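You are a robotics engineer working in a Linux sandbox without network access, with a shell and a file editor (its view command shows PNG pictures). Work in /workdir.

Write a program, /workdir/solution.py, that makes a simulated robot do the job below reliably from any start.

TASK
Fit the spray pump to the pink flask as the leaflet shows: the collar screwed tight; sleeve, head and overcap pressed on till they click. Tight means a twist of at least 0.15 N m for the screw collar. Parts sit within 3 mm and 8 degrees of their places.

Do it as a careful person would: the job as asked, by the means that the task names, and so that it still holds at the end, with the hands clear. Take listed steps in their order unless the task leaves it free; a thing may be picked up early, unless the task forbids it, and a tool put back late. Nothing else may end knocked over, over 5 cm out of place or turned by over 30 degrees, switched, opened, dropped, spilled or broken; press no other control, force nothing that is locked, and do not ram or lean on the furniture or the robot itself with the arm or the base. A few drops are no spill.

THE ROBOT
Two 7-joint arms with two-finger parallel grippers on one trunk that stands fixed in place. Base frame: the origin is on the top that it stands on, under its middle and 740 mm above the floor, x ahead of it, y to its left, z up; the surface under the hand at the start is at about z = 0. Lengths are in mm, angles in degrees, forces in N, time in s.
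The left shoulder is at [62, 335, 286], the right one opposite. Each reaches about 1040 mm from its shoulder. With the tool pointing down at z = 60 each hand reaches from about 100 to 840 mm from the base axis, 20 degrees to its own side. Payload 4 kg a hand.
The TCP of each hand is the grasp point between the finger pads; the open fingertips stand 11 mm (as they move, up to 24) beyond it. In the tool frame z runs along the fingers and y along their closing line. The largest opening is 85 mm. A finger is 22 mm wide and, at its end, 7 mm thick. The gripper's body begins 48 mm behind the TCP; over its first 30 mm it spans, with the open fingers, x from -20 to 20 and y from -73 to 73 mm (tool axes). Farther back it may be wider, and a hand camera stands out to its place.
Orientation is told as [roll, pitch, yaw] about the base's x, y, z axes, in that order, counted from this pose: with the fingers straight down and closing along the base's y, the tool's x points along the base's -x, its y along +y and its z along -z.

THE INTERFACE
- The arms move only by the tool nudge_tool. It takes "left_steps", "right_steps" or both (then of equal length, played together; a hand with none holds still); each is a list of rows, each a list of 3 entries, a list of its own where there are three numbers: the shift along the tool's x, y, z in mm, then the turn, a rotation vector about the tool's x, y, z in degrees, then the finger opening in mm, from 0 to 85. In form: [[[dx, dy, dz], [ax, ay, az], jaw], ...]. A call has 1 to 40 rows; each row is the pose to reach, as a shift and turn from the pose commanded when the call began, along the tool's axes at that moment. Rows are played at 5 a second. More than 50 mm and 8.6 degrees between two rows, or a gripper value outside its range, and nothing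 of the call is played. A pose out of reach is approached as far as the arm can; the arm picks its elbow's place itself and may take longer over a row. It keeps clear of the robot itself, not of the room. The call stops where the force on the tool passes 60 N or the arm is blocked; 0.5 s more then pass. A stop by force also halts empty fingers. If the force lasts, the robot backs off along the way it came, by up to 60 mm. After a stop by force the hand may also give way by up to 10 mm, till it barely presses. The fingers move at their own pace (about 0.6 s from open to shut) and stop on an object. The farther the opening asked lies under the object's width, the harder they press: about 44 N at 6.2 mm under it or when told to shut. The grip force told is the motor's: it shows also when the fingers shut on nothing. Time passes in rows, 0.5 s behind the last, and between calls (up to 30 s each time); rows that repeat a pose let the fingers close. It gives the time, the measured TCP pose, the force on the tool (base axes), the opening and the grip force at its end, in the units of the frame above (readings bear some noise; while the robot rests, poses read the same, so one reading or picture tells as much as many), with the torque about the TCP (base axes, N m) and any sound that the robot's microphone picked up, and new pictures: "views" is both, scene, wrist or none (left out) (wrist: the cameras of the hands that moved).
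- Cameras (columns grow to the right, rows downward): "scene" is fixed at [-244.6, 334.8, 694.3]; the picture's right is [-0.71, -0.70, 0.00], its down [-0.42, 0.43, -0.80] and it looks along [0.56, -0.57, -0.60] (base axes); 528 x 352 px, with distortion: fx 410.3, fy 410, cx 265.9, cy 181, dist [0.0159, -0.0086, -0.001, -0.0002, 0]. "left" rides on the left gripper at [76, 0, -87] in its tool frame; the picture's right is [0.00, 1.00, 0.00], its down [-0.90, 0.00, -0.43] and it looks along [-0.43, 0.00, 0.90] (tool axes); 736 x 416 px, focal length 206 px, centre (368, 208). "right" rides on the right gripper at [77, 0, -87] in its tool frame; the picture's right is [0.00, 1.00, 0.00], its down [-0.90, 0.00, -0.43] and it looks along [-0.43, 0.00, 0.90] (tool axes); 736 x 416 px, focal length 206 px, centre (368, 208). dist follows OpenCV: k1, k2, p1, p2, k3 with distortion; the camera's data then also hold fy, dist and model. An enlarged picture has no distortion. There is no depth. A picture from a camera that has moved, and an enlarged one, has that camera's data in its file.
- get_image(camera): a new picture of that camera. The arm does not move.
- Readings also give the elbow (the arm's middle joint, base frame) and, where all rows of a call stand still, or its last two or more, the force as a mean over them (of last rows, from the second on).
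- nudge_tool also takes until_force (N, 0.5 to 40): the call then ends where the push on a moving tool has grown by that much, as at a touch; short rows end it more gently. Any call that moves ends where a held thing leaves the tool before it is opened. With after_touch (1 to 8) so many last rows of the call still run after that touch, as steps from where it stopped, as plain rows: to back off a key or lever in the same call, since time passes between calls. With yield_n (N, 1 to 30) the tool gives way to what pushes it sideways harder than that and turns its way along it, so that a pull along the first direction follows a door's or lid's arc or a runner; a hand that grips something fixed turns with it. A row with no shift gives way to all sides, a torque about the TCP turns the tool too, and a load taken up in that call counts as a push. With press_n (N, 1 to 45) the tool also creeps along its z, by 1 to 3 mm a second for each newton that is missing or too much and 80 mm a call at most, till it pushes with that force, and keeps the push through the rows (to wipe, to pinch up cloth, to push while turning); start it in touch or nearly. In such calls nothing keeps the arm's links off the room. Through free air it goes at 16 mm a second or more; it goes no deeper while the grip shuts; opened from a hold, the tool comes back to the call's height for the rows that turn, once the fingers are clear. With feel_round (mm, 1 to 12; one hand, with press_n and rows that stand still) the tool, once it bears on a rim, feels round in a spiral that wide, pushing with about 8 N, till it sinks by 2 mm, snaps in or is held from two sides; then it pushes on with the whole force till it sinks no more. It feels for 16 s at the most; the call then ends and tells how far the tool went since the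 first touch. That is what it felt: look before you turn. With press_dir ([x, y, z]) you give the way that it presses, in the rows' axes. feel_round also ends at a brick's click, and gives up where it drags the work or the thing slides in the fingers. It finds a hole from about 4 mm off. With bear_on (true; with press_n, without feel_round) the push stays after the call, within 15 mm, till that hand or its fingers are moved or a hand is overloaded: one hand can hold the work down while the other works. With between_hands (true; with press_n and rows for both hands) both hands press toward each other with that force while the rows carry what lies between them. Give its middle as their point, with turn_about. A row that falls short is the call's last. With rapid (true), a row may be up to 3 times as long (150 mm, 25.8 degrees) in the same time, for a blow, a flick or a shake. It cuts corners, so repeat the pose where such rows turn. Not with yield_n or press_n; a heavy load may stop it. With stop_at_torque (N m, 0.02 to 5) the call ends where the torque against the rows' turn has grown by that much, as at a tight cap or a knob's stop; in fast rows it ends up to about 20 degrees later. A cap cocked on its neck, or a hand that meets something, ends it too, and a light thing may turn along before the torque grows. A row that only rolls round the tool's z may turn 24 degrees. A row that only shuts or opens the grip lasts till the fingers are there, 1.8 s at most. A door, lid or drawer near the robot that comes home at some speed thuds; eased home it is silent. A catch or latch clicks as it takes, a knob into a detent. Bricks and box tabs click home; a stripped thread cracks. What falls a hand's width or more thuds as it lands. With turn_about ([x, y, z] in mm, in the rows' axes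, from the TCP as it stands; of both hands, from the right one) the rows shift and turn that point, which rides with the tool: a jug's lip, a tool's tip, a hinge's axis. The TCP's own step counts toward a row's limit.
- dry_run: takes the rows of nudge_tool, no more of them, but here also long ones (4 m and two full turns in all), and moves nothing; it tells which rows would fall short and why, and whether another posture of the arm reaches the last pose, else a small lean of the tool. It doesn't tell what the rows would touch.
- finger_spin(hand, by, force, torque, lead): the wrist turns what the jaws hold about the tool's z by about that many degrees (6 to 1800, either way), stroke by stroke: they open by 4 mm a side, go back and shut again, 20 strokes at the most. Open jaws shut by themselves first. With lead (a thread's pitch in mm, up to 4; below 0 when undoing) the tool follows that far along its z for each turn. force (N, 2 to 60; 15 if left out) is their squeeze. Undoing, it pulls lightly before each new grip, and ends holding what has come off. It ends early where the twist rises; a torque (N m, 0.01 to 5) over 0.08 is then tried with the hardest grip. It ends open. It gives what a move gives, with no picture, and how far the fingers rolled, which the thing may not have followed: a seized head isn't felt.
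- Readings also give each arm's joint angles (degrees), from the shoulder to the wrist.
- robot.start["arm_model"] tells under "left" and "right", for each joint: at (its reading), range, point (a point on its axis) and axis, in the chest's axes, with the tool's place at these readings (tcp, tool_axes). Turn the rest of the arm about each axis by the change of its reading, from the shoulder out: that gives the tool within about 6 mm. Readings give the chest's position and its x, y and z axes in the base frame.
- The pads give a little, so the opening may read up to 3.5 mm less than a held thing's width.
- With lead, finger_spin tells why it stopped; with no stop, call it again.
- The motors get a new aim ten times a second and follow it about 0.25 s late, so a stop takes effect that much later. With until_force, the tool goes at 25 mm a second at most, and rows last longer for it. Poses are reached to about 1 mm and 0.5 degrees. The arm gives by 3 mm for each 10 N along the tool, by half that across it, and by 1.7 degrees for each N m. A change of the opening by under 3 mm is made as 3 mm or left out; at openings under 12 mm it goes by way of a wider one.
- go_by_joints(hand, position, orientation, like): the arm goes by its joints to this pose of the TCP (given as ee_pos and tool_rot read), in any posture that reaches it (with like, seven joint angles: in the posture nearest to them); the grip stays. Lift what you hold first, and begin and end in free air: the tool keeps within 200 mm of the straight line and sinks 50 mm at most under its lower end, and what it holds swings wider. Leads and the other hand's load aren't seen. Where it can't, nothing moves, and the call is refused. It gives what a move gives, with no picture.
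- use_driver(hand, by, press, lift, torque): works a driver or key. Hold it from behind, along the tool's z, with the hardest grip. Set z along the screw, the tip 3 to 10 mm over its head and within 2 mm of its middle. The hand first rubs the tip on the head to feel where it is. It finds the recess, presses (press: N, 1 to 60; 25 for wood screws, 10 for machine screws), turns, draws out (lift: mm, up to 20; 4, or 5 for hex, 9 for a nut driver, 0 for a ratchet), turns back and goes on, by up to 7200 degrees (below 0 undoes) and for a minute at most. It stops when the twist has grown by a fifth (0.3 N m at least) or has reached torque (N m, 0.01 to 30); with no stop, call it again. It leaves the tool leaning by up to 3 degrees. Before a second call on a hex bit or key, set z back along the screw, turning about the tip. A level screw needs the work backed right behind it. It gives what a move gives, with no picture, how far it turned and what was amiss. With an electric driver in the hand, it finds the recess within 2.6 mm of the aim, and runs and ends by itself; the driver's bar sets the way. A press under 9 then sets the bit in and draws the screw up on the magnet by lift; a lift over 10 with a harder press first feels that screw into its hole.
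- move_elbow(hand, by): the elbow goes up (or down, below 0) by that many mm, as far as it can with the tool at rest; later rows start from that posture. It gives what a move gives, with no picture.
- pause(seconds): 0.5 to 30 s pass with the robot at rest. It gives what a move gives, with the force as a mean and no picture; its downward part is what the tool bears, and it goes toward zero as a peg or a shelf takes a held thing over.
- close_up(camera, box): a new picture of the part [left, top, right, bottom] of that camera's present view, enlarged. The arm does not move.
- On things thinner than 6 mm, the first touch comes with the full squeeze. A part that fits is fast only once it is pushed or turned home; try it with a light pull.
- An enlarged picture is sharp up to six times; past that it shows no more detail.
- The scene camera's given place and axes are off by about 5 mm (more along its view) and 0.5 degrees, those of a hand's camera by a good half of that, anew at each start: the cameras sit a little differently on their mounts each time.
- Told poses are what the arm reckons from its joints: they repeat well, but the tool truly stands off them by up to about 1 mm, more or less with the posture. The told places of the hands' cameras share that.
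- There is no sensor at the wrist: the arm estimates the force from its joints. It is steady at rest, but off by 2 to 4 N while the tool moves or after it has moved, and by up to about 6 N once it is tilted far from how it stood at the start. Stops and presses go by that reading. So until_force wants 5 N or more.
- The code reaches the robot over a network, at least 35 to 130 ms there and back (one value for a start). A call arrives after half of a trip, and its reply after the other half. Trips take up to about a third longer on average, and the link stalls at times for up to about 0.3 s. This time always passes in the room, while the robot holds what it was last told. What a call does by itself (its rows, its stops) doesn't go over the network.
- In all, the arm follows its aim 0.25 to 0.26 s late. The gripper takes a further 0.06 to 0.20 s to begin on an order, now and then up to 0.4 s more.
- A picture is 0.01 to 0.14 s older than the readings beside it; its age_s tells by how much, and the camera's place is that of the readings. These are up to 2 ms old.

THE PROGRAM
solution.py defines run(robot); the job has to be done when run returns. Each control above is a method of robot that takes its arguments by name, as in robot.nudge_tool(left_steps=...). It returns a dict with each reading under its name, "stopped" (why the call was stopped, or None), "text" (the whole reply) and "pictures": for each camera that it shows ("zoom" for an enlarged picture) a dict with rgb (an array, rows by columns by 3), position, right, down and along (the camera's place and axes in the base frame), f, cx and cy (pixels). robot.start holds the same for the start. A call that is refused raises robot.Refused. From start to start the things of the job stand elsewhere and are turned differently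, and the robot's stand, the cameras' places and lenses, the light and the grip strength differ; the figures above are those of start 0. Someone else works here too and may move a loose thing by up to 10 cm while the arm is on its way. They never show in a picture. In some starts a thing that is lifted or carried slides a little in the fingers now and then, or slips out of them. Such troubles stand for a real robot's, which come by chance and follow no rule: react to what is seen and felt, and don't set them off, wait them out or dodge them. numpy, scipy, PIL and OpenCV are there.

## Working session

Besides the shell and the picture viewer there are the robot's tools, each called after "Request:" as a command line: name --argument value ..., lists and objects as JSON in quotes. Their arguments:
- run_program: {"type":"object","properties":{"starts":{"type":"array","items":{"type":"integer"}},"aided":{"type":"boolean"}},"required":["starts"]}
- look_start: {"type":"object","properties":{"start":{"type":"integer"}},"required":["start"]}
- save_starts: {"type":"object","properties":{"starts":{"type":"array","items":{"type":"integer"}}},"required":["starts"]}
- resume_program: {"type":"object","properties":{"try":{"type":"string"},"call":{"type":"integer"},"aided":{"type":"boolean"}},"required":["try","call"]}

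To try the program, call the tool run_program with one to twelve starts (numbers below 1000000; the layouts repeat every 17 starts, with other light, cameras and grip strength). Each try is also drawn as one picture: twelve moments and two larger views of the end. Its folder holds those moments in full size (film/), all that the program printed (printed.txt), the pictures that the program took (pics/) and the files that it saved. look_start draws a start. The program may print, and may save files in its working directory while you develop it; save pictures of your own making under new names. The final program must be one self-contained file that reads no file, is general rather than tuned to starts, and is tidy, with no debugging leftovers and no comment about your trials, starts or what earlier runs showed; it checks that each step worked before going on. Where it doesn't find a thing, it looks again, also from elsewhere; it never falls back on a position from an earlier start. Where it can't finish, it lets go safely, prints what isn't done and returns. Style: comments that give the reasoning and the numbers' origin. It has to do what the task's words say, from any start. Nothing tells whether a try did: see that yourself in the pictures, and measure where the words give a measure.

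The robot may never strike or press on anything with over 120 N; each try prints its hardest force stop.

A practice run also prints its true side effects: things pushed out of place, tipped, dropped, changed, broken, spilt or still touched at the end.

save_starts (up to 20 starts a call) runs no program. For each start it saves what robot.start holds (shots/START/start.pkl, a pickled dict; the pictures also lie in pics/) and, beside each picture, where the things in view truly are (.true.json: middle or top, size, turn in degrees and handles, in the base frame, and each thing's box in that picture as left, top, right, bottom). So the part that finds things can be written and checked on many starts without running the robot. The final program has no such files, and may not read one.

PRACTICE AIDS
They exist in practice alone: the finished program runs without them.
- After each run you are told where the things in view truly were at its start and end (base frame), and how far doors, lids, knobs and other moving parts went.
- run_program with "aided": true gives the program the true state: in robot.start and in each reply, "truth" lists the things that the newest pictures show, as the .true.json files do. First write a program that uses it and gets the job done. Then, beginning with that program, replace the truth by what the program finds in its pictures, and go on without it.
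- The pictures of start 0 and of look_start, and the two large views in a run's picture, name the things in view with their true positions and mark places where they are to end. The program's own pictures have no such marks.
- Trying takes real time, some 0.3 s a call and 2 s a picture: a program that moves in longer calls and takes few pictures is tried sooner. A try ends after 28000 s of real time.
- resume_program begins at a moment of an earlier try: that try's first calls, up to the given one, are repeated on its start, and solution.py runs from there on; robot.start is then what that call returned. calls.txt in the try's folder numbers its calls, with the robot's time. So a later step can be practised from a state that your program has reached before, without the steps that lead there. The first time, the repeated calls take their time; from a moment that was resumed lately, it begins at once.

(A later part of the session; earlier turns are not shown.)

```bash
cd /workdir && cat src/40_arm.py src/55_scout.py
```

```text
# ---------------------------------------------------------------------------
# The arms
# ---------------------------------------------------------------------------

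# The tool's axes with the fingers straight down, at zero roll, pitch and yaw.
DOWN = np.diag([-1.0, 1.0, -1.0])
# From the arm model: shoulder to elbow, elbow to wrist, wrist to TCP.
UPPER_ARM, FOREARM, HAND = 421.0, 314.0, 310.0
# The arm gives by 3 mm for each 10 N along the tool.
STIFFNESS = 10 / 3
# A push fit takes 45 N at most, and the robot stops at 60.
FIRM = 50.0


class Pose(namedtuple("Pose", "origin axes")):
    """Where a tool is; the columns of axes are its x, y and z."""

    def shifted(self, by):
        return Pose(self.origin + by, self.axes)

    def raised_to(self, z):
        return self.shifted(UP * max(z - self.origin[2], 0))

    def place(self, points):
        return self.origin + points @ self.axes.T

    def step_to(self, other):
        """The shift and the rotation vector to another pose, in this one's axes."""
        spin = Rotation.from_matrix(self.axes.T @ other.axes).as_rotvec(degrees=True)
        return self.axes.T @ (other.origin - self.origin), spin

    def gap_to(self, other):
        return [float(np.linalg.norm(v)) for v in self.step_to(other)]

    @property
    def wrist(self):
        return self.origin - HAND * self.axes[:, 2]

    @property
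    def tilt(self):
        return angle(self.axes[:, 2], -UP)


def fingertip(opening):
    """How far the fingertips stand beyond the TCP (measured on the table top)."""
    return float(np.interp(opening, [0, 12, 25, 40, 60, 85], [24, 24.5, 24.1, 22.8, 19.1, 11]))


def hand_boxes(opening):
    """The gripper in the tool frame, from its data and from pictures of it."""
    tip, y = fingertip(opening), opening / 2
    # The palm, the body, the block on its back, the camera, the module over that, and the wrist.
    boxes = [Box((-13, -43, -101), (13, 43, -50)), Box((-38, -38, -250), (38, 38, -101)),
             Box((-55, -17, -122), (-30, 17, -83)), Box((38, -14, -128), (101, 14, -83)),
             Box((36, -47, -168), (81, 47, -140)), Box((-48, -48, -HAND - 45), (48, 48, -250))]
    # Each finger's inner and outer links, its backing and its pad.
    for side in (1, -1):
        boxes += [Box((-20, side * min(y + 2, 8), -85), (20, side * (y + 15), tip - 58)),
                  Box((-15, side * (y + 2), tip - 58), (15, side * (y + 24), tip - 36)),
                  Box((-14, side * (y + 24), tip - 58), (14, side * (y + 31), tip - 42)),
                  Box((-13, side * 30, -85), (13, side * (63 + y / 4), tip - 58)),
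                  Box((-7.5, side * (y + 7), tip - 36), (7.5, side * (y + 15), tip - 4)),
                  Box((-11, side * y, tip - 38), (11, side * (y + 7), tip))]
    return boxes


def hand_points(opening):
    """Points on the gripper's surface, closer together toward the fingertips,
    whose corners are rounded by 4 mm."""
    tip = fingertip(opening)
    points = np.concatenate([box.surface(2.3 + (tip - box.centre[2]) / 9) for box in hand_boxes(opening)])
    corner = np.column_stack([np.abs(points[:, 0]) - 7, points[:, 2] - tip + 4])
    at = (corner > 0).all(1)
    rounded = 4 * unit(corner[at])
    points[at, 0] = np.sign(points[at, 0]) * (7 + rounded[:, 0])
    points[at, 2] = tip - 4 + rounded[:, 1]
    return points


def limb(a, b, radius):
    length = np.linalg.norm(b - a)
    return Box((-radius, -radius, 0), (radius, radius, length), a, frame_about(unit(b - a)))


def clearance(points, solids):
    """The least distance from the points to any of the solids, up to 60 mm."""
    least, low, high = 60.0, points.min(0), points.max(0)
    for solid in solids:
        near = points[((points > solid.least - least) & (points < solid.most + least)).all(1)] \
            if ((low < solid.most + least) & (high > solid.least - least)).all() else ()
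        if len(near):
            least = min(least, solid.distance(near).min())
    return least


def line(a, b, step):
    """Poses along the straight way from one pose to another."""
    shift, spin = a.step_to(b)
    count = max(1, int(np.ceil(max(np.linalg.norm(shift) / step, np.linalg.norm(spin) / 6))))
    return [Pose(a.place(k * shift), a.axes @ Rotation.from_rotvec(k * spin, degrees=True).as_matrix())
            for k in np.arange(1, count + 1) / count]


class Arm:
    def __init__(self, robot, side):
        self.robot, self.side = robot, side
        self.outward = 1 if side == "left" else -1
        self.shoulder = np.array([60.0, 330.0 * self.outward, 286.0])
        self.clicked = False
        self.read(robot.start)
        self.jaw = min(self.opening, 85.0)
        # What it holds, as a piece in the tool frame.
        self.held = None
        camera = View.of(robot.start["pictures"][side])
        self.mount = camera.but(eye=self.pose.axes.T @ (camera.eye - self.pose.origin),
                                axes=self.pose.axes.T @ camera.axes)
        self.camera_error, self.table = np.zeros(6), table_tint(camera.rgb)
        # High on its own side, out of the other arm's way, the wrist in mid-range.
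        self.home = Pose(self.shoulder * [1, 1, 0] + [400, 20 * self.outward, 400], turn(UP, 180) @ DOWN)

    def read(self, reply):
        def value(name):
            return np.array(reply[f"{self.side}_{name}"], float)

        spin = Rotation.from_euler("xyz", value("tool_rot"), degrees=True).as_matrix()
        self.pose = Pose(value("ee_pos"), spin @ DOWN)
        self.opening, self.force = float(value("gripper_width")), value("force")
        self.elbow, self.joints = value("elbow"), value("joint angles")
        self.clicked |= any(sound in str(reply.get("heard")) for sound in ("snap", "click"))
        return reply

    def solids(self):
        return ([box.moved(*self.pose) for box in hand_boxes(self.opening)]
                + [limb(self.shoulder, self.elbow, 55), limb(self.elbow, self.pose.wrist, 50)])

    def posture(self, pose):
        """The elbow's place, the wrist's bend and its roll at a pose if the elbow
        stays up, or None if that is beyond the joints' ranges."""
        span = pose.wrist - self.shoulder
        length = np.linalg.norm(span)
        if not 255 < length < UPPER_ARM + FOREARM - 8 or np.hypot(*span[:2]) < 150:
            return None
        span /= length
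        along = (UPPER_ARM ** 2 - FOREARM ** 2 + length ** 2) / (2 * length)
        elbow = self.shoulder + along * span + np.sqrt(UPPER_ARM ** 2 - along ** 2) * unit(UP - span * span[2])
        x, y, z = unit(pose.wrist - elbow) @ pose.axes
        bend, roll = np.degrees([np.arccos(z), np.arctan2(-y, x)])
        # A straight wrist has to whirl round for the smallest turn of the tool.
        return (elbow, bend, roll) if 18 < bend < 113 else None

    def strain(self, pose):
        """0 for an easy pose, more toward the joints' limits, infinite beyond."""
        posture = self.posture(pose)
        if posture is None or abs(posture[2]) > 160:
            return np.inf
        elbow, bend, roll = posture
        span = pose.wrist - self.shoulder
        # Once the upper arm stands upright, the elbow may swing out to either side.
        ahead = (elbow - self.shoulder) @ unit(span * [1, 1, 0])
        return (abs(roll) / 300 + max(abs(roll) - 120, 0) / 15 + max(28 - bend, bend - 101, 0) / 10
                + max(np.linalg.norm(span) - 690, 0) / 25 + max(60 - ahead, 0) / 40)

    def outline(self, pose, hand):
        """Points on the hand and the forearm at a pose; hand has the former in the tool frame."""
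        forearm = limb(self.posture(pose)[0], pose.wrist, 45)
        return np.concatenate([pose.place(hand), forearm.surface(60)])

    def arc(self, a, b):
        """Poses from a to b that swing round the shoulder, as the first joint does,
        and roll the wrist the way that keeps off its stop. None if out of range."""
        ends = [self.posture(pose) for pose in (a, b)]
        if None in ends:
            return None
        spans = [(pose.wrist - self.shoulder) * [1, 1, 0] for pose in (a, b)]
        bearing, radii = azimuth(spans[0]), np.linalg.norm(spans, axis=1)
        sweep = wrap(azimuth(spans[1]) - bearing)
        first, last = turn(UP, -bearing) @ a.axes, turn(UP, -bearing - sweep) @ b.axes
        lean = Rotation.from_matrix(swing(first[:, 2], last[:, 2]))
        least_roll = azimuth(((lean.as_matrix() @ first).T @ last)[:, 0])

        def pose_at(k, roll):
            axes = (turn(UP, bearing + k * sweep) @ Rotation.from_rotvec(k * lean.as_rotvec()).as_matrix()
                    @ first @ turn(UP, k * roll))
            origin = (self.shoulder + heading(bearing + k * sweep) * np.interp(k, [0, 1], radii)
                      + HAND * axes[:, 2])
            return Pose(np.append(origin[:2], a.origin[2] + k * (b.origin[2] - a.origin[2])), axes)

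        for roll in (least_roll, least_roll - 360 * np.sign(least_roll)):
            poses = [pose_at(k, roll) for k in np.linspace(0, 1, 13)]
            postures = [self.posture(pose) for pose in poses]
            if None not in postures and np.abs(np.diff([p[2] for p in postures])).max() < 90:
                # Rows may be 50 mm and 8.6 degrees apart.
                steps = np.max([p.gap_to(q) for p, q in zip(poses, poses[1:])], axis=0) / [45, 8]
                count = max(int(np.ceil(12 * steps.max())), 1)
                return [pose_at(k / count, roll) for k in range(1, count + 1)]
        return None

    def over(self, pose, height):
        """A pose raised to a height, and drawn toward the shoulder if it would be out of reach."""
        pose = pose.raised_to(height)
        span = pose.wrist - self.shoulder
        reach = np.sqrt(max((UPPER_ARM + FOREARM - 20) ** 2 - span[2] ** 2, 0))
        return pose.shifted(-unit(span * [1, 1, 0]) * max(np.hypot(*span[:2]) - reach, 0))

    def route(self, goal, solids):
        """The lowest way up, over and down to a pose that keeps clear of the solids."""
        hand = hand_points(self.jaw)[::5]
        if self.held:
            hand = np.concatenate([hand, self.held.rings(6)])
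        lower, upper = sorted((self.pose.origin[2], goal.origin[2]))
        for height in [*np.arange(lower, upper - 20, 70), *(upper + np.array([0, 40, 90, 160, 250]))]:
            a, b = self.over(self.pose, height), self.over(goal, height)
            across = self.arc(a, b)
            if across is None:
                continue
            up, down = line(self.pose, a, 35), line(b, goal, 35)
            # The arm cuts corners by some millimetres, so the way across keeps 15.
            checks = [(pose, 15) for pose in across] + [(pose, 0) for pose in up[1:] + down]
            if all(self.posture(pose) and clearance(self.outline(pose, hand), solids) > margin
                   for pose, margin in checks):
                return up + across + down
        return None

    def rows(self, base, poses):
        return [[v.tolist() for v in base.step_to(pose)] + [float(self.jaw)] for pose in poses]

    def can_follow(self, poses, then=()):
        """Asks the robot itself, which knows where its elbow will go."""
        poses = poses[::-(len(poses) // 36 + 1)][::-1] + list(then)
        reply = self.robot.dry_run(**{f"{self.side}_steps": self.rows(self.pose, poses)})
        return "fall short" not in reply["text"]

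    def play(self, poses, rest=2, **options):
        """Runs through the poses, and rests some rows for the arm to catch up."""
        poses, base = poses + poses[-1:] * rest, self.pose
        for first in range(0, len(poses), 40):
            batch = poses[first:first + 40]
            reply = self.read(self.robot.nudge_tool(
                **{f"{self.side}_steps": self.rows(base, batch)}, **options))
            if reply["stopped"]:
                break
            base = batch[-1]
        return reply

    def follow(self, poses):
        reply = self.play(poses)
        distance, turned = self.pose.gap_to(poses[-1])
        if reply["stopped"] or distance > 12 or turned > 4:
            raise Trouble(f"the {self.side} hand did not get where it should ({reply['stopped'] or 'out of reach'})")

    def settle(self, goal):
        """Takes out what a move has left over, which may be a millimetre."""
        for _ in range(3):
            distance, turned = self.pose.gap_to(goal)
            if distance < 0.35 and turned < 0.25:
                break
            self.follow(line(self.pose, goal, 15))

    def feel(self, goal, force):
        """Goes straight to a pose at 7 mm/s; False if it meets so much force on the way.

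        At that pace the stop's lag of 0.25 s adds 6 N. Each leg starts from the
        measured pose, so that the hand does not wander off the line.
        """
        poses, free = line(self.pose, goal, 1.4), self.force
        for first in range(0, len(poses), 8):
            reply = self.play(poses[first:first + 8], rest=1, until_force=force)
            if reply["stopped"] or np.linalg.norm(self.force - free) > force:
                return False
        return True

    def push(self, goal, enough):
        """Presses down toward a pose, 8 N more at a time, till it is there or till
        enough(force) says so. Then it eases off, so that the arm won't spring.
        Gives the force that it got to."""
        free, borne = self.force, 0.0
        for _ in range(40):
            way = goal.origin - self.pose.origin
            if way[2] > -0.4 or borne > FIRM or enough(borne):
                break
            # The joints move in jumps of about a millimetre, so it steers by halves.
            step = [*way[:2] / 2, -min(8 / STIFFNESS, 0.6 - way[2], (FIRM + 1.5 - borne) / STIFFNESS)]
            if self.play([Pose(self.pose.origin + step, goal.axes)], rest=1)["stopped"]:
                break
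            borne = (self.force - free)[2]
        if borne > 4:
            self.play([self.pose.shifted(borne / STIFFNESS * UP)], rest=1)
        return borne

    def gripping(self):
        """Whether something keeps the fingers from the opening that they were told."""
        return self.opening > self.jaw + 1.2

    def set_jaw(self, opening):
        if min(opening, 85.0) != self.jaw:
            self.jaw = min(opening, 85.0)
            self.play([self.pose])

    def back_off(self, distance):
        """Draws the hand back along its fingers, slowly at first."""
        near, far = (self.pose.shifted(-d * self.pose.axes[:, 2]) for d in (distance / 3, distance))
        self.play(line(self.pose, near, 6) + line(near, far, 15))

    def camera(self, pose=None):
        pose = pose or self.pose
        return self.mount.but(eye=pose.place(self.mount.eye), axes=pose.axes @ self.mount.axes)

    def picture(self, points=None, margin=0):
        """A picture, enlarged so that it holds the points with a margin (mm) round them."""
        camera = self.camera()
        whole = np.array(camera.rgb.shape[1::-1])
        low, high = np.zeros(2), whole
        if points is not None:
            pixels = camera.project((points[:, None] + margin * np.vstack([np.eye(3), -np.eye(3)])).reshape(-1, 3))
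            low, high = pixels.min(0), pixels.max(0)
        # Past six times an enlargement shows no more.
        size = np.ceil(whole * np.clip(((high - low) / whole).max(), 1 / 6, 1))
        corner = np.clip(np.rint((low + high - size) / 2), 0, whole - size)
        box = [int(v) for v in (*corner, *(corner + size))]
        view = View.of(self.robot.close_up(camera=self.side, box=box)["pictures"]["zoom"])
        tint = table_tint(view.rgb)
        self.table = view.table = self.table if tint is None else tint
        return view.corrected(self.camera_error)


# ---------------------------------------------------------------------------
# Finding the things
# ---------------------------------------------------------------------------

class Scout(Bench):
    """Knows where the fixtures stand and where the loose parts were last seen."""

    def __init__(self, robot):
        super().__init__(robot)
        self.places, self.spots, self.loose = {}, {}, list(PARTS)
        self.rim, self.surveys = None, 0

    def stand(self, fixture, place):
        self.places[fixture] = place
        self.things[fixture] = [box for box in fixture.stood(*place) if box.most[2] > 1]

    def on_table(self, points):
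        """Points given along and across the flask, +y toward the leaflet, in the base frame."""
        x, y, yaw = self.places[FLASK]
        return np.asarray(points, float) @ turn(UP, yaw).T + [x, y, 0]

    def explore(self):
        self.unfold()
        views = []
        # Wide pictures from high up, where nothing can be in the arms' way.
        for x, y, height in ((480, 120, 420), (340, 200, 470), (580, 200, 400)):
            for arm in self.arms:
                views.append(arm.picture())
                if self.travel(arm, Pose(np.array([x, y * arm.outward, height], float),
                                         turn(UP, 180 - 90 * arm.outward) @ DOWN)):
                    views.append(arm.picture())
                self.rest(arm)
            flask, seen = place_fixture(FLASK, views, grid(450, 600, step=15) + [500, 0])
            leaflet, read = place_fixture(LEAFLET, views, grid(450, 600, step=40) + [500, 0], facing=flask)
            if seen > 0.25 and read > 0.4:
                break
        else:
            raise Trouble("the flask or the leaflet does not show")
        flask[2] += 180 * (abs(wrap(flask[2] - leaflet[2])) > 90)
        for fixture, place in ((FLASK, flask), (WALLS, flask), (LEAFLET, leaflet)):
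            self.stand(fixture, place)
        self.rim = np.append(flask[:2], RIM)
        self.things[NECK] = [Piece(NECK, self.rim)]
        for arm in self.arms:
            self.calibrate(arm)
        self.survey(views)

    def calibrate(self, arm):
        """Pictures of the neck from several rolls, heights and sides tell the camera's
        place on the hand apart from the neck's place on the table."""
        self.rest(self.other(arm))
        outward, views, neck = azimuth(self.rim - arm.shoulder), [], self.rim + grid(8, 8, 0, step=8)
        for shift in (0, 25):
            for roll, height in ((-135, 60), (-45, 100), (45, 60), (135 - 2 * shift, 100)):
                pose = Pose(self.rim + (height + shift) * UP, turn(UP, outward + 180 + roll + shift) @ DOWN)
                if self.travel(arm, pose):
                    views.append(self.view(arm, neck, 18, [NECK]))
            for distance, elevation in ((220, 45), (320, 65)):
                views = self.looks(arm, 1, neck, 18, views, distance=distance, elevations=(elevation, 55),
                                   without=[NECK])
            found = calibrate(views, self.rim)
            if found:
                arm.camera_error, self.rim = found
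                self.things[NECK] = [Piece(NECK, self.rim)]
                self.stand(FLASK, np.append(self.rim[:2], self.places[FLASK][2]))
                return
        raise Trouble("the flask's neck does not show")

    def survey(self, wide=()):
        """Pictures the table tile by tile, to place the holders and to spot the loose parts.
        Each survey looks from other places, and every third takes in the table's ends."""
        shift = (0, 70, -70)[self.surveys % 3]
        columns = np.arange(-330, 331, 220) if self.surveys % 3 < 2 else np.arange(-550, 551, 220)
        rows = (-90, 90) if self.surveys % 3 < 2 else (-230, -60, 110)
        self.surveys += 1
        tiles = []
        for i, x in enumerate(columns):
            for y in rows[::(-1) ** i]:
                tile = self.on_table(grid(110, 90, 0, step=45) + [x + shift / 2, y, 0])
                arm = self.nearer(tile.mean(0))
                view = self.look(arm, tile, 8, 400, (90, 75, 60, 45) if shift == 0 else (75, 90, 60, 45))
                if view:
                    tiles.append(view.but(solids=arm.solids() + self.other(arm).solids()))
        self.stand(FLASK, refine_fixture(FLASK, tiles, self.places[FLASK], off=3))
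        area, taken = self.on_table(grid(420, 170, 0, step=12))[:, :2], list(self.things[FLASK])
        for holder in HOLDERS:
            place, seen = place_fixture(holder, tiles + list(wide), area, taken)
            if seen > 0.35:
                self.stand(holder, refine_fixture(holder, tiles, place))
            taken += self.things.get(holder, [])
        glass, stand, *tabs = self.things[FLASK]
        covers = self.solids([FLASK, WALLS, *HOLDERS, *PARTS]) + [glass, *tabs]
        wood = [stand] + [box for holder in HOLDERS for box in self.things.get(holder, [])]
        table = Box((-740, -415, -1), (740, 415, 200), self.on_table([0, 0, 0]), turn(UP, self.places[FLASK][2]))
        self.spots = sightings([tile.behind(covers) for tile in tiles], self.loose, wood, table)
        for part, spots in self.spots.items():
            # How it lies is not known yet, so the hands keep off all that it may take up.
            reach = max(part.shape.radius, min(part.shape.high / 2, 14)) + 5
            self.things[part] = [Box(spot - [reach, reach, 30], spot + reach) for spot in spots[:1]]

    def levels(self, point, radius):
        """The heights on which a part may rest near a point."""
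        levels = {0}
        for fixture in (FLASK, *HOLDERS):
            for box in self.things.get(fixture, []):
                if box.distance(np.append(point[:2], box.centre[2])) < radius and box.most[2] < point[2] + 25:
                    levels |= {round(box.most[2]), *fixture.floors}
        return sorted(levels)

    def examine(self, part, point):
        """How the part lies near a point, or None if it isn't there."""
        arm, shape = self.nearer(point), part.shape
        levels, perched = self.levels(point, shape.radius), np.linalg.norm(point - self.rim) < 45
        if perched:
            # On the neck it may have caught at any height.
            levels += list(point[2] - shape.middle + np.arange(-12, 13, 4))
        points = point + grid(5, 5, 3, step=3)
        # Of the pump body in its socket only the top shows, but it may lie flat, too.
        margin = Piece(shape, point).size / 2 + 10 if point[2] < 60 else 30
        views = self.looks(arm, 2, points, margin, without=[part])
        best, flipped = recognise(part, views, point, levels)
        if best.support > 0.3 and (best.support < 0.5 or part is not SPRING and best.score < flipped.score + 8):
            # Only a look at one of its ends tells which end that is.
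            sideways = [point + sign * 200 * unit(np.cross(best.piece.axis, UP) + 0.8 * UP) for sign in (1, -1)]
            view = self.look(arm, points, margin, elevations=(40, 55), without=[part],
                             unlike=[view.eye for view in views] + sideways)
            views += [view] if view else []
            best, flipped = recognise(part, views, point, levels)
        if best.support < 0.45 or colour_share(part, views, best.piece) < 0.2:
            return None
        for holder in HOLDERS:
            if clearance(best.piece.rings(), self.things.get(holder, [])) < 20:
                self.stand(holder, refine_fixture(
                    holder, [view.but(solids=[best.piece]) for view in views], self.places[holder], off=2))
        # The level that it rests on is known better than the cameras tell its height.
        drops = np.array(levels) - best.piece.rings(24)[:, 2].min()
        drop = drops[np.argmin(np.abs(drops))]
        return best.piece.shifted(drop * UP * (abs(drop) < 3.5 and not perched))

    def locate(self, part):
        """Finds a loose part: where it was last seen, and else by surveying anew."""
        for attempt in range(5):
            if attempt:
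                self.survey()
            for point in self.spots[part][:3 if attempt else 1]:
                piece = self.examine(part, point)
                if piece:
                    self.things[part], self.spots[part] = [piece], [piece.at(part.shape.high / 2)]
                    return piece
        raise Missing(f"the {part.name} is nowhere to be seen")
```

```bash
cd /workdir && cat src/60_handling.py
```

```text
# ---------------------------------------------------------------------------
# Picking up and setting down
# ---------------------------------------------------------------------------

# How far the hand stands back from a grasp for its last look.
STAND_BACK = 45.0

Grasp = namedtuple("Grasp", "arm piece hold spin opening")


class Hands:
    """An open or shut gripper's surface, as its fingers and the bulk behind them."""

    def __init__(self, *openings):
        points = np.concatenate([hand_points(opening) for opening in openings])
        front = points[:, 2] > fingertip(max(openings)) - 42
        self.fingers, self.bulk = points[front], hand_points(max(openings))
        self.bulk = self.bulk[self.bulk[:, 2] <= fingertip(max(openings)) - 42]

    def room(self, pose, solids):
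        """The gap to the solids. The bulk is known less well than the fingers, by 4 mm."""
        return min(clearance(pose.place(self.fingers), solids), clearance(pose.place(self.bulk), solids) - 4)


class Handler(Scout):
    """Takes loose parts, however they lie, and brings them to a goal.

    Goals are pairs of a piece and the hand's spin about it.
    """

    def __init__(self, robot):
        super().__init__(robot)
        # How wide the fingers open to let go.
        self.opening = 0.0
        # The poses in which taking a part has failed.
        self.failed = []

    def fitted(self):
        """The neck and the parts that are on it, as keys of things."""
        return [NECK] + [part for part in PARTS if part not in self.loose]

    def placings(self, arm, held, opening, goals, without, rise=45):
        """The poses that bring a held piece to a goal and so far over it, with
        their costs, the easiest first."""
        options = []
        for goal, spin in goals:
            pose = pose_for(held, goal, spin)
            if pose.tilt < 100:
                # From underneath, the camera would not see where the part goes.
                under = max(-pose.axes[2, 0] - 0.3, 0)
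                slant = min(goal.tilt, abs(90 - goal.tilt))
                options.append((max(arm.strain(pose), arm.strain(pose.shifted(rise * UP)))
                                + pose.tilt / 60 + 2 * under + slant / 8, pose))
        hands, solids = Hands(opening), [TABLE] + self.solids(without)
        for cost, pose in sorted(options, key=lambda option: option[0]):
            if cost < np.inf and hands.room(pose, solids) > 0.3:
                gap = clearance(arm.outline(pose, hands.bulk), solids)
                if gap > 8:
                    yield cost, pose

    def table_goals(self, arm, piece, lying):
        """Goals on the two free spots of the table that are handiest for an arm."""
        spots, solids = self.on_table(grid(360, 150, 0, step=30)), self.solids(self.loose[:1])
        room = np.min([solid.distance(spots + 15 * UP) for solid in solids], axis=0)
        # From 380 to 600 mm off the shoulder, the hand can both stand upright and lean.
        awkward = np.maximum(np.abs(np.linalg.norm((spots - arm.shoulder)[:, :2], axis=1) - 490) - 110, 0)
        merit = 3 * np.minimum(room, 110) - 4 * awkward - np.linalg.norm(spots - piece.centre, axis=1) / 5
        shape, goals = piece.shape, []
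        for _ in range(2):
            spot = spots[np.argmax(merit)]
            merit[np.linalg.norm(spots - spot, axis=1) < 120] = -np.inf
            if lying:
                goals += [(Piece(shape, spot + shape.radius * UP - shape.middle * heading(bearing),
                                 heading(bearing)), spin) for bearing in range(0, 360, 20) for spin in (0, 180)]
            else:
                goals += [(Piece(shape, spot), spin) for spin in range(0, 360, 20)]
        return goals

    def grasps(self, part, piece, goals, lying, free):
        """Grasps that are clear of everything both here and at an arm's goals, the best first."""
        pieces = [piece, piece.flipped()] if part is SPRING else [piece]
        without = [part] + self.fitted()
        near = [solid for solid in self.solids([part]) if solid.distance(piece.centre) < 400]
        families = [holds(part, lean, lying, free) for lean in range(-165, 181, 15)]
        if lying and part.shape.squat:
            families += [end_holds(part, sign) for sign in (1, -1)]
        queue, count = [], itertools.count()
        for ways, arm in itertools.product(filter(None, families), self.arms):
            placing = next(self.placings(arm, ways[0].held, ways[0].span + 10, goals[arm], without), None)
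            for end, spin in itertools.product(pieces, range(0, 360, 6)) if placing else ():
                pose = pose_for(ways[0].held, end, spin)
                if pose.tilt < 70:
                    back = pose.shifted(-STAND_BACK * pose.axes[:, 2])
                    # Far over on the other side, the other arm is in the way.
                    across = max(-arm.outward * pose.wrist[1] - 120, 0) / 50
                    failures = sum(max(pose.gap_to(other)) < 20 for other in self.failed)
                    cost = placing[0] + across + 3 * failures + pose.tilt / 25 + max(
                        arm.strain(pose), arm.strain(back), arm.strain(back.shifted(80 * UP)))
                    if cost < np.inf:
                        queue.append((cost + ways[0].cost, next(count), Grasp(arm, end, None, spin, None), ways))
        heapq.heapify(queue)
        hands = {(width, gap): Hands(width, span + gap) for gap in (10, 5)
                 for width, span in {hold[2:] for ways in families for hold in ways}}

        # Each stance waits in the queue with the least that it may cost, and
        # returns to it with its true cost once its best hold is known.
        offered = {arm: [] for arm in self.arms}
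        while queue:
            least, _, grasp, ways = heapq.heappop(queue)
            # Whoever asks for more could not get to those before, nor will to their like.
            stance, before = pose_for(ways[0].held, grasp.piece, grasp.spin), offered[grasp.arm]
            if len(before) == 15 or any(stance.gap_to(other)[1] < 14 for other in before):
                continue
            if grasp.hold:
                before.append(stance)
                yield grasp
                continue
            best = np.inf, None
            for hold in ways:
                if hold.cost >= best[0]:
                    break
                pose = pose_for(hold.held, grasp.piece, grasp.spin)
                hand = hands[hold.width, 10]
                low = (hand.fingers @ pose.axes[2]).min() + pose.origin[2]
                if low < 0.2 or (hand.bulk @ pose.axes[2]).min() + pose.origin[2] < 4:
                    continue
                for gap in (10, 5):
                    room = hands[hold.width, gap].room(pose, near)
                    cost = hold.cost + max(5 - room, 0) + (10 - gap) / 5 + max(1.5 - low, 0) / 3
                    if (room > 0.7 and cost < best[0]
                            and clearance(hold.held.rings(16), hand_boxes(hold.width + 1)) > 0):
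                        best = cost, grasp._replace(hold=hold, opening=hold.span + gap)
                    if room > 5 or room < -3:
                        break
                if room < -30:
                    break
            if best[1]:
                heapq.heappush(queue, (least - ways[0].cost + best[0], next(count), best[1], ways))

    def pick(self, part, piece, goals, lying, free):
        """Takes the part in a grasp that suits the goals. Gives the arm, or None if there is no such grasp."""
        for grasp in self.grasps(part, piece, goals, lying, free):
            arm, pose = grasp.arm, pose_for(grasp.hold.held, grasp.piece, grasp.spin)
            back = pose.shifted(-STAND_BACK * pose.axes[:, 2])
            self.rest(self.other(arm))
            arm.set_jaw(grasp.opening)
            self.opening = grasp.opening
            if self.travel(arm, back, then=[pose, pose.shifted(90 * UP)]):
                try:
                    self.take(part, grasp)
                except Trouble:
                    self.failed.append(pose)
                    raise
                return arm
        return None

    def sharpen(self, arm, part, piece):
        """A piece's place by a look from the posture of the grasp. That shares the
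        grasp's errors, and shows whether the part is still there."""
        rings = piece.rings()
        view = self.view(arm, rings[rings[:, 2] > piece.most[2] - 45], 10, [part])
        views = [for_fitting(part, view, piece.centre)]
        piece, _ = search(views, piece, grid(6, 6, 0, step=0.3))
        yaw = 2 * abs(np.sin(np.radians(piece.tilt))) + 0.02
        piece = nudged(piece, refine(lambda x: [(views[0], nudged(piece, x))], [1, 1, 0.02, yaw, 0.02]))
        if support(views, piece)[0] < 0.33:
            raise Trouble(f"the {part.name} has been moved")
        return piece

    def grip(self, arm, part, width):
        # 4 mm under its width make about 19 N.
        arm.set_jaw(max(width - 4, 0))
        if not width - 2.5 < arm.opening < width + 2:
            raise Trouble(f"the fingers did not close on the {part.name}")

    def check_hold(self, arm, part):
        if not arm.gripping():
            raise Trouble(f"the {part.name} has slipped out of the fingers")

    def take(self, part, grasp):
        arm, hold = grasp.arm, grasp.hold
        piece = self.sharpen(arm, part, grasp.piece)
        pose = pose_for(hold.held, piece, grasp.spin)
        near = pose.shifted(-min(piece.most[2] - piece.least[2] + 8, 30) * pose.axes[:, 2])
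        arm.follow(line(arm.pose, near, 10))
        arm.settle(near)
        if not arm.feel(pose, 7):
            # Touching the table a little early does no harm.
            if arm.pose.gap_to(pose)[0] > 2.5:
                raise Trouble(f"the fingers met something beside the {part.name}")
        else:
            arm.settle(pose)
        self.grip(arm, part, hold.width)
        arm.held = piece.seen_from(*arm.pose)
        del self.things[part]
        # Straight up, and slowly till it is out of any socket.
        clear = max([box.most[2] for box in self.solids() if box.distance(piece.centre) < 1], default=0)
        first = arm.pose.shifted((max(clear - piece.least[2], 0) + 12) * UP)
        arm.follow(line(arm.pose, first, 6) + line(first, first.shifted(25 * UP), 15))

    def carry(self, arm, goals, rise):
        """Takes what the arm holds to so far over the first goal that it can get to.
        Gives the pose at that goal."""
        for _ in range(2):
            options = self.placings(arm, arm.held, self.opening, goals, self.fitted(), rise)
            for _, pose in itertools.islice(options, 24):
                if self.travel(arm, pose.shifted(rise * UP), then=[pose]):
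                    return pose
            self.rest(arm)
        raise Trouble("there is no way to carry the part")

    def let_go(self, arm):
        arm.held = None
        arm.set_jaw(max(self.opening, arm.opening + 5))
        arm.back_off(STAND_BACK)

    def lower(self, arm, part):
        """Feels its way straight down till the held part rests on something, and leaves it there."""
        arm.feel(arm.pose.shifted(-(arm.held.moved(*arm.pose).rings(24)[:, 2].min() + 2) * UP), 5)
        piece = arm.held.moved(*arm.pose)
        self.things[part], self.spots[part] = [piece], [piece.centre]
        self.let_go(arm)

    def set_down(self, arm, part, goals):
        pose = self.carry(arm, goals, 45)
        arm.follow(line(arm.pose, pose.shifted(12 * UP), 8))
        arm.settle(pose.shifted(12 * UP))
        self.lower(arm, part)

    def fetch(self, part, goals):
        """Gets a part into a hand so that it can go to the goals; gives that arm. If it
        lies amiss for that, it is first stood up or laid down in a free place."""
        for _ in range(4):
            piece = self.locate(part)
            arm = self.pick(part, piece, dict.fromkeys(self.arms, goals), False, part.free)
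            if arm:
                return arm
            for lying in (False, True) if part.shape.squat else (True,):
                halfway = {arm: self.table_goals(arm, piece, lying) for arm in self.arms}
                arm = self.pick(part, piece, halfway, lying, 1)
                if arm:
                    self.set_down(arm, part, halfway[arm])
                    break
            else:
                break
        raise Trouble(f"there is no way to take the {part.name}")

    def give_up(self, arm, part):
        """Empties a hand. A part that it still holds goes to a free place on the table."""
        if arm.held and arm.gripping():
            piece = arm.held.moved(*arm.pose)
            arm.play(line(arm.pose, arm.pose.shifted(max(RIM + 45 - piece.least[2], 0) * UP), 8))
            for lying in (False, True) if part.shape.squat else (True, False):
                with suppress(Trouble):
                    return self.set_down(arm, part, self.table_goals(arm, piece, lying))
            self.lower(arm, part)
        elif arm.held or arm.pose.gap_to(arm.home)[0] > 10:
            if arm.held:
                self.spots[part] = [arm.pose.origin * [1, 1, 0] + 10 * UP]
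            self.let_go(arm)

    def withdraw(self, part):
        """After a trouble, and at the end: takes both hands away, empty."""
        for arm in sorted(self.arms, key=lambda arm: arm.held is not None):
            with suppress(Trouble, self.robot.Refused):
                self.give_up(arm, part)
            with suppress(Trouble, self.robot.Refused):
                self.rest(arm)
```

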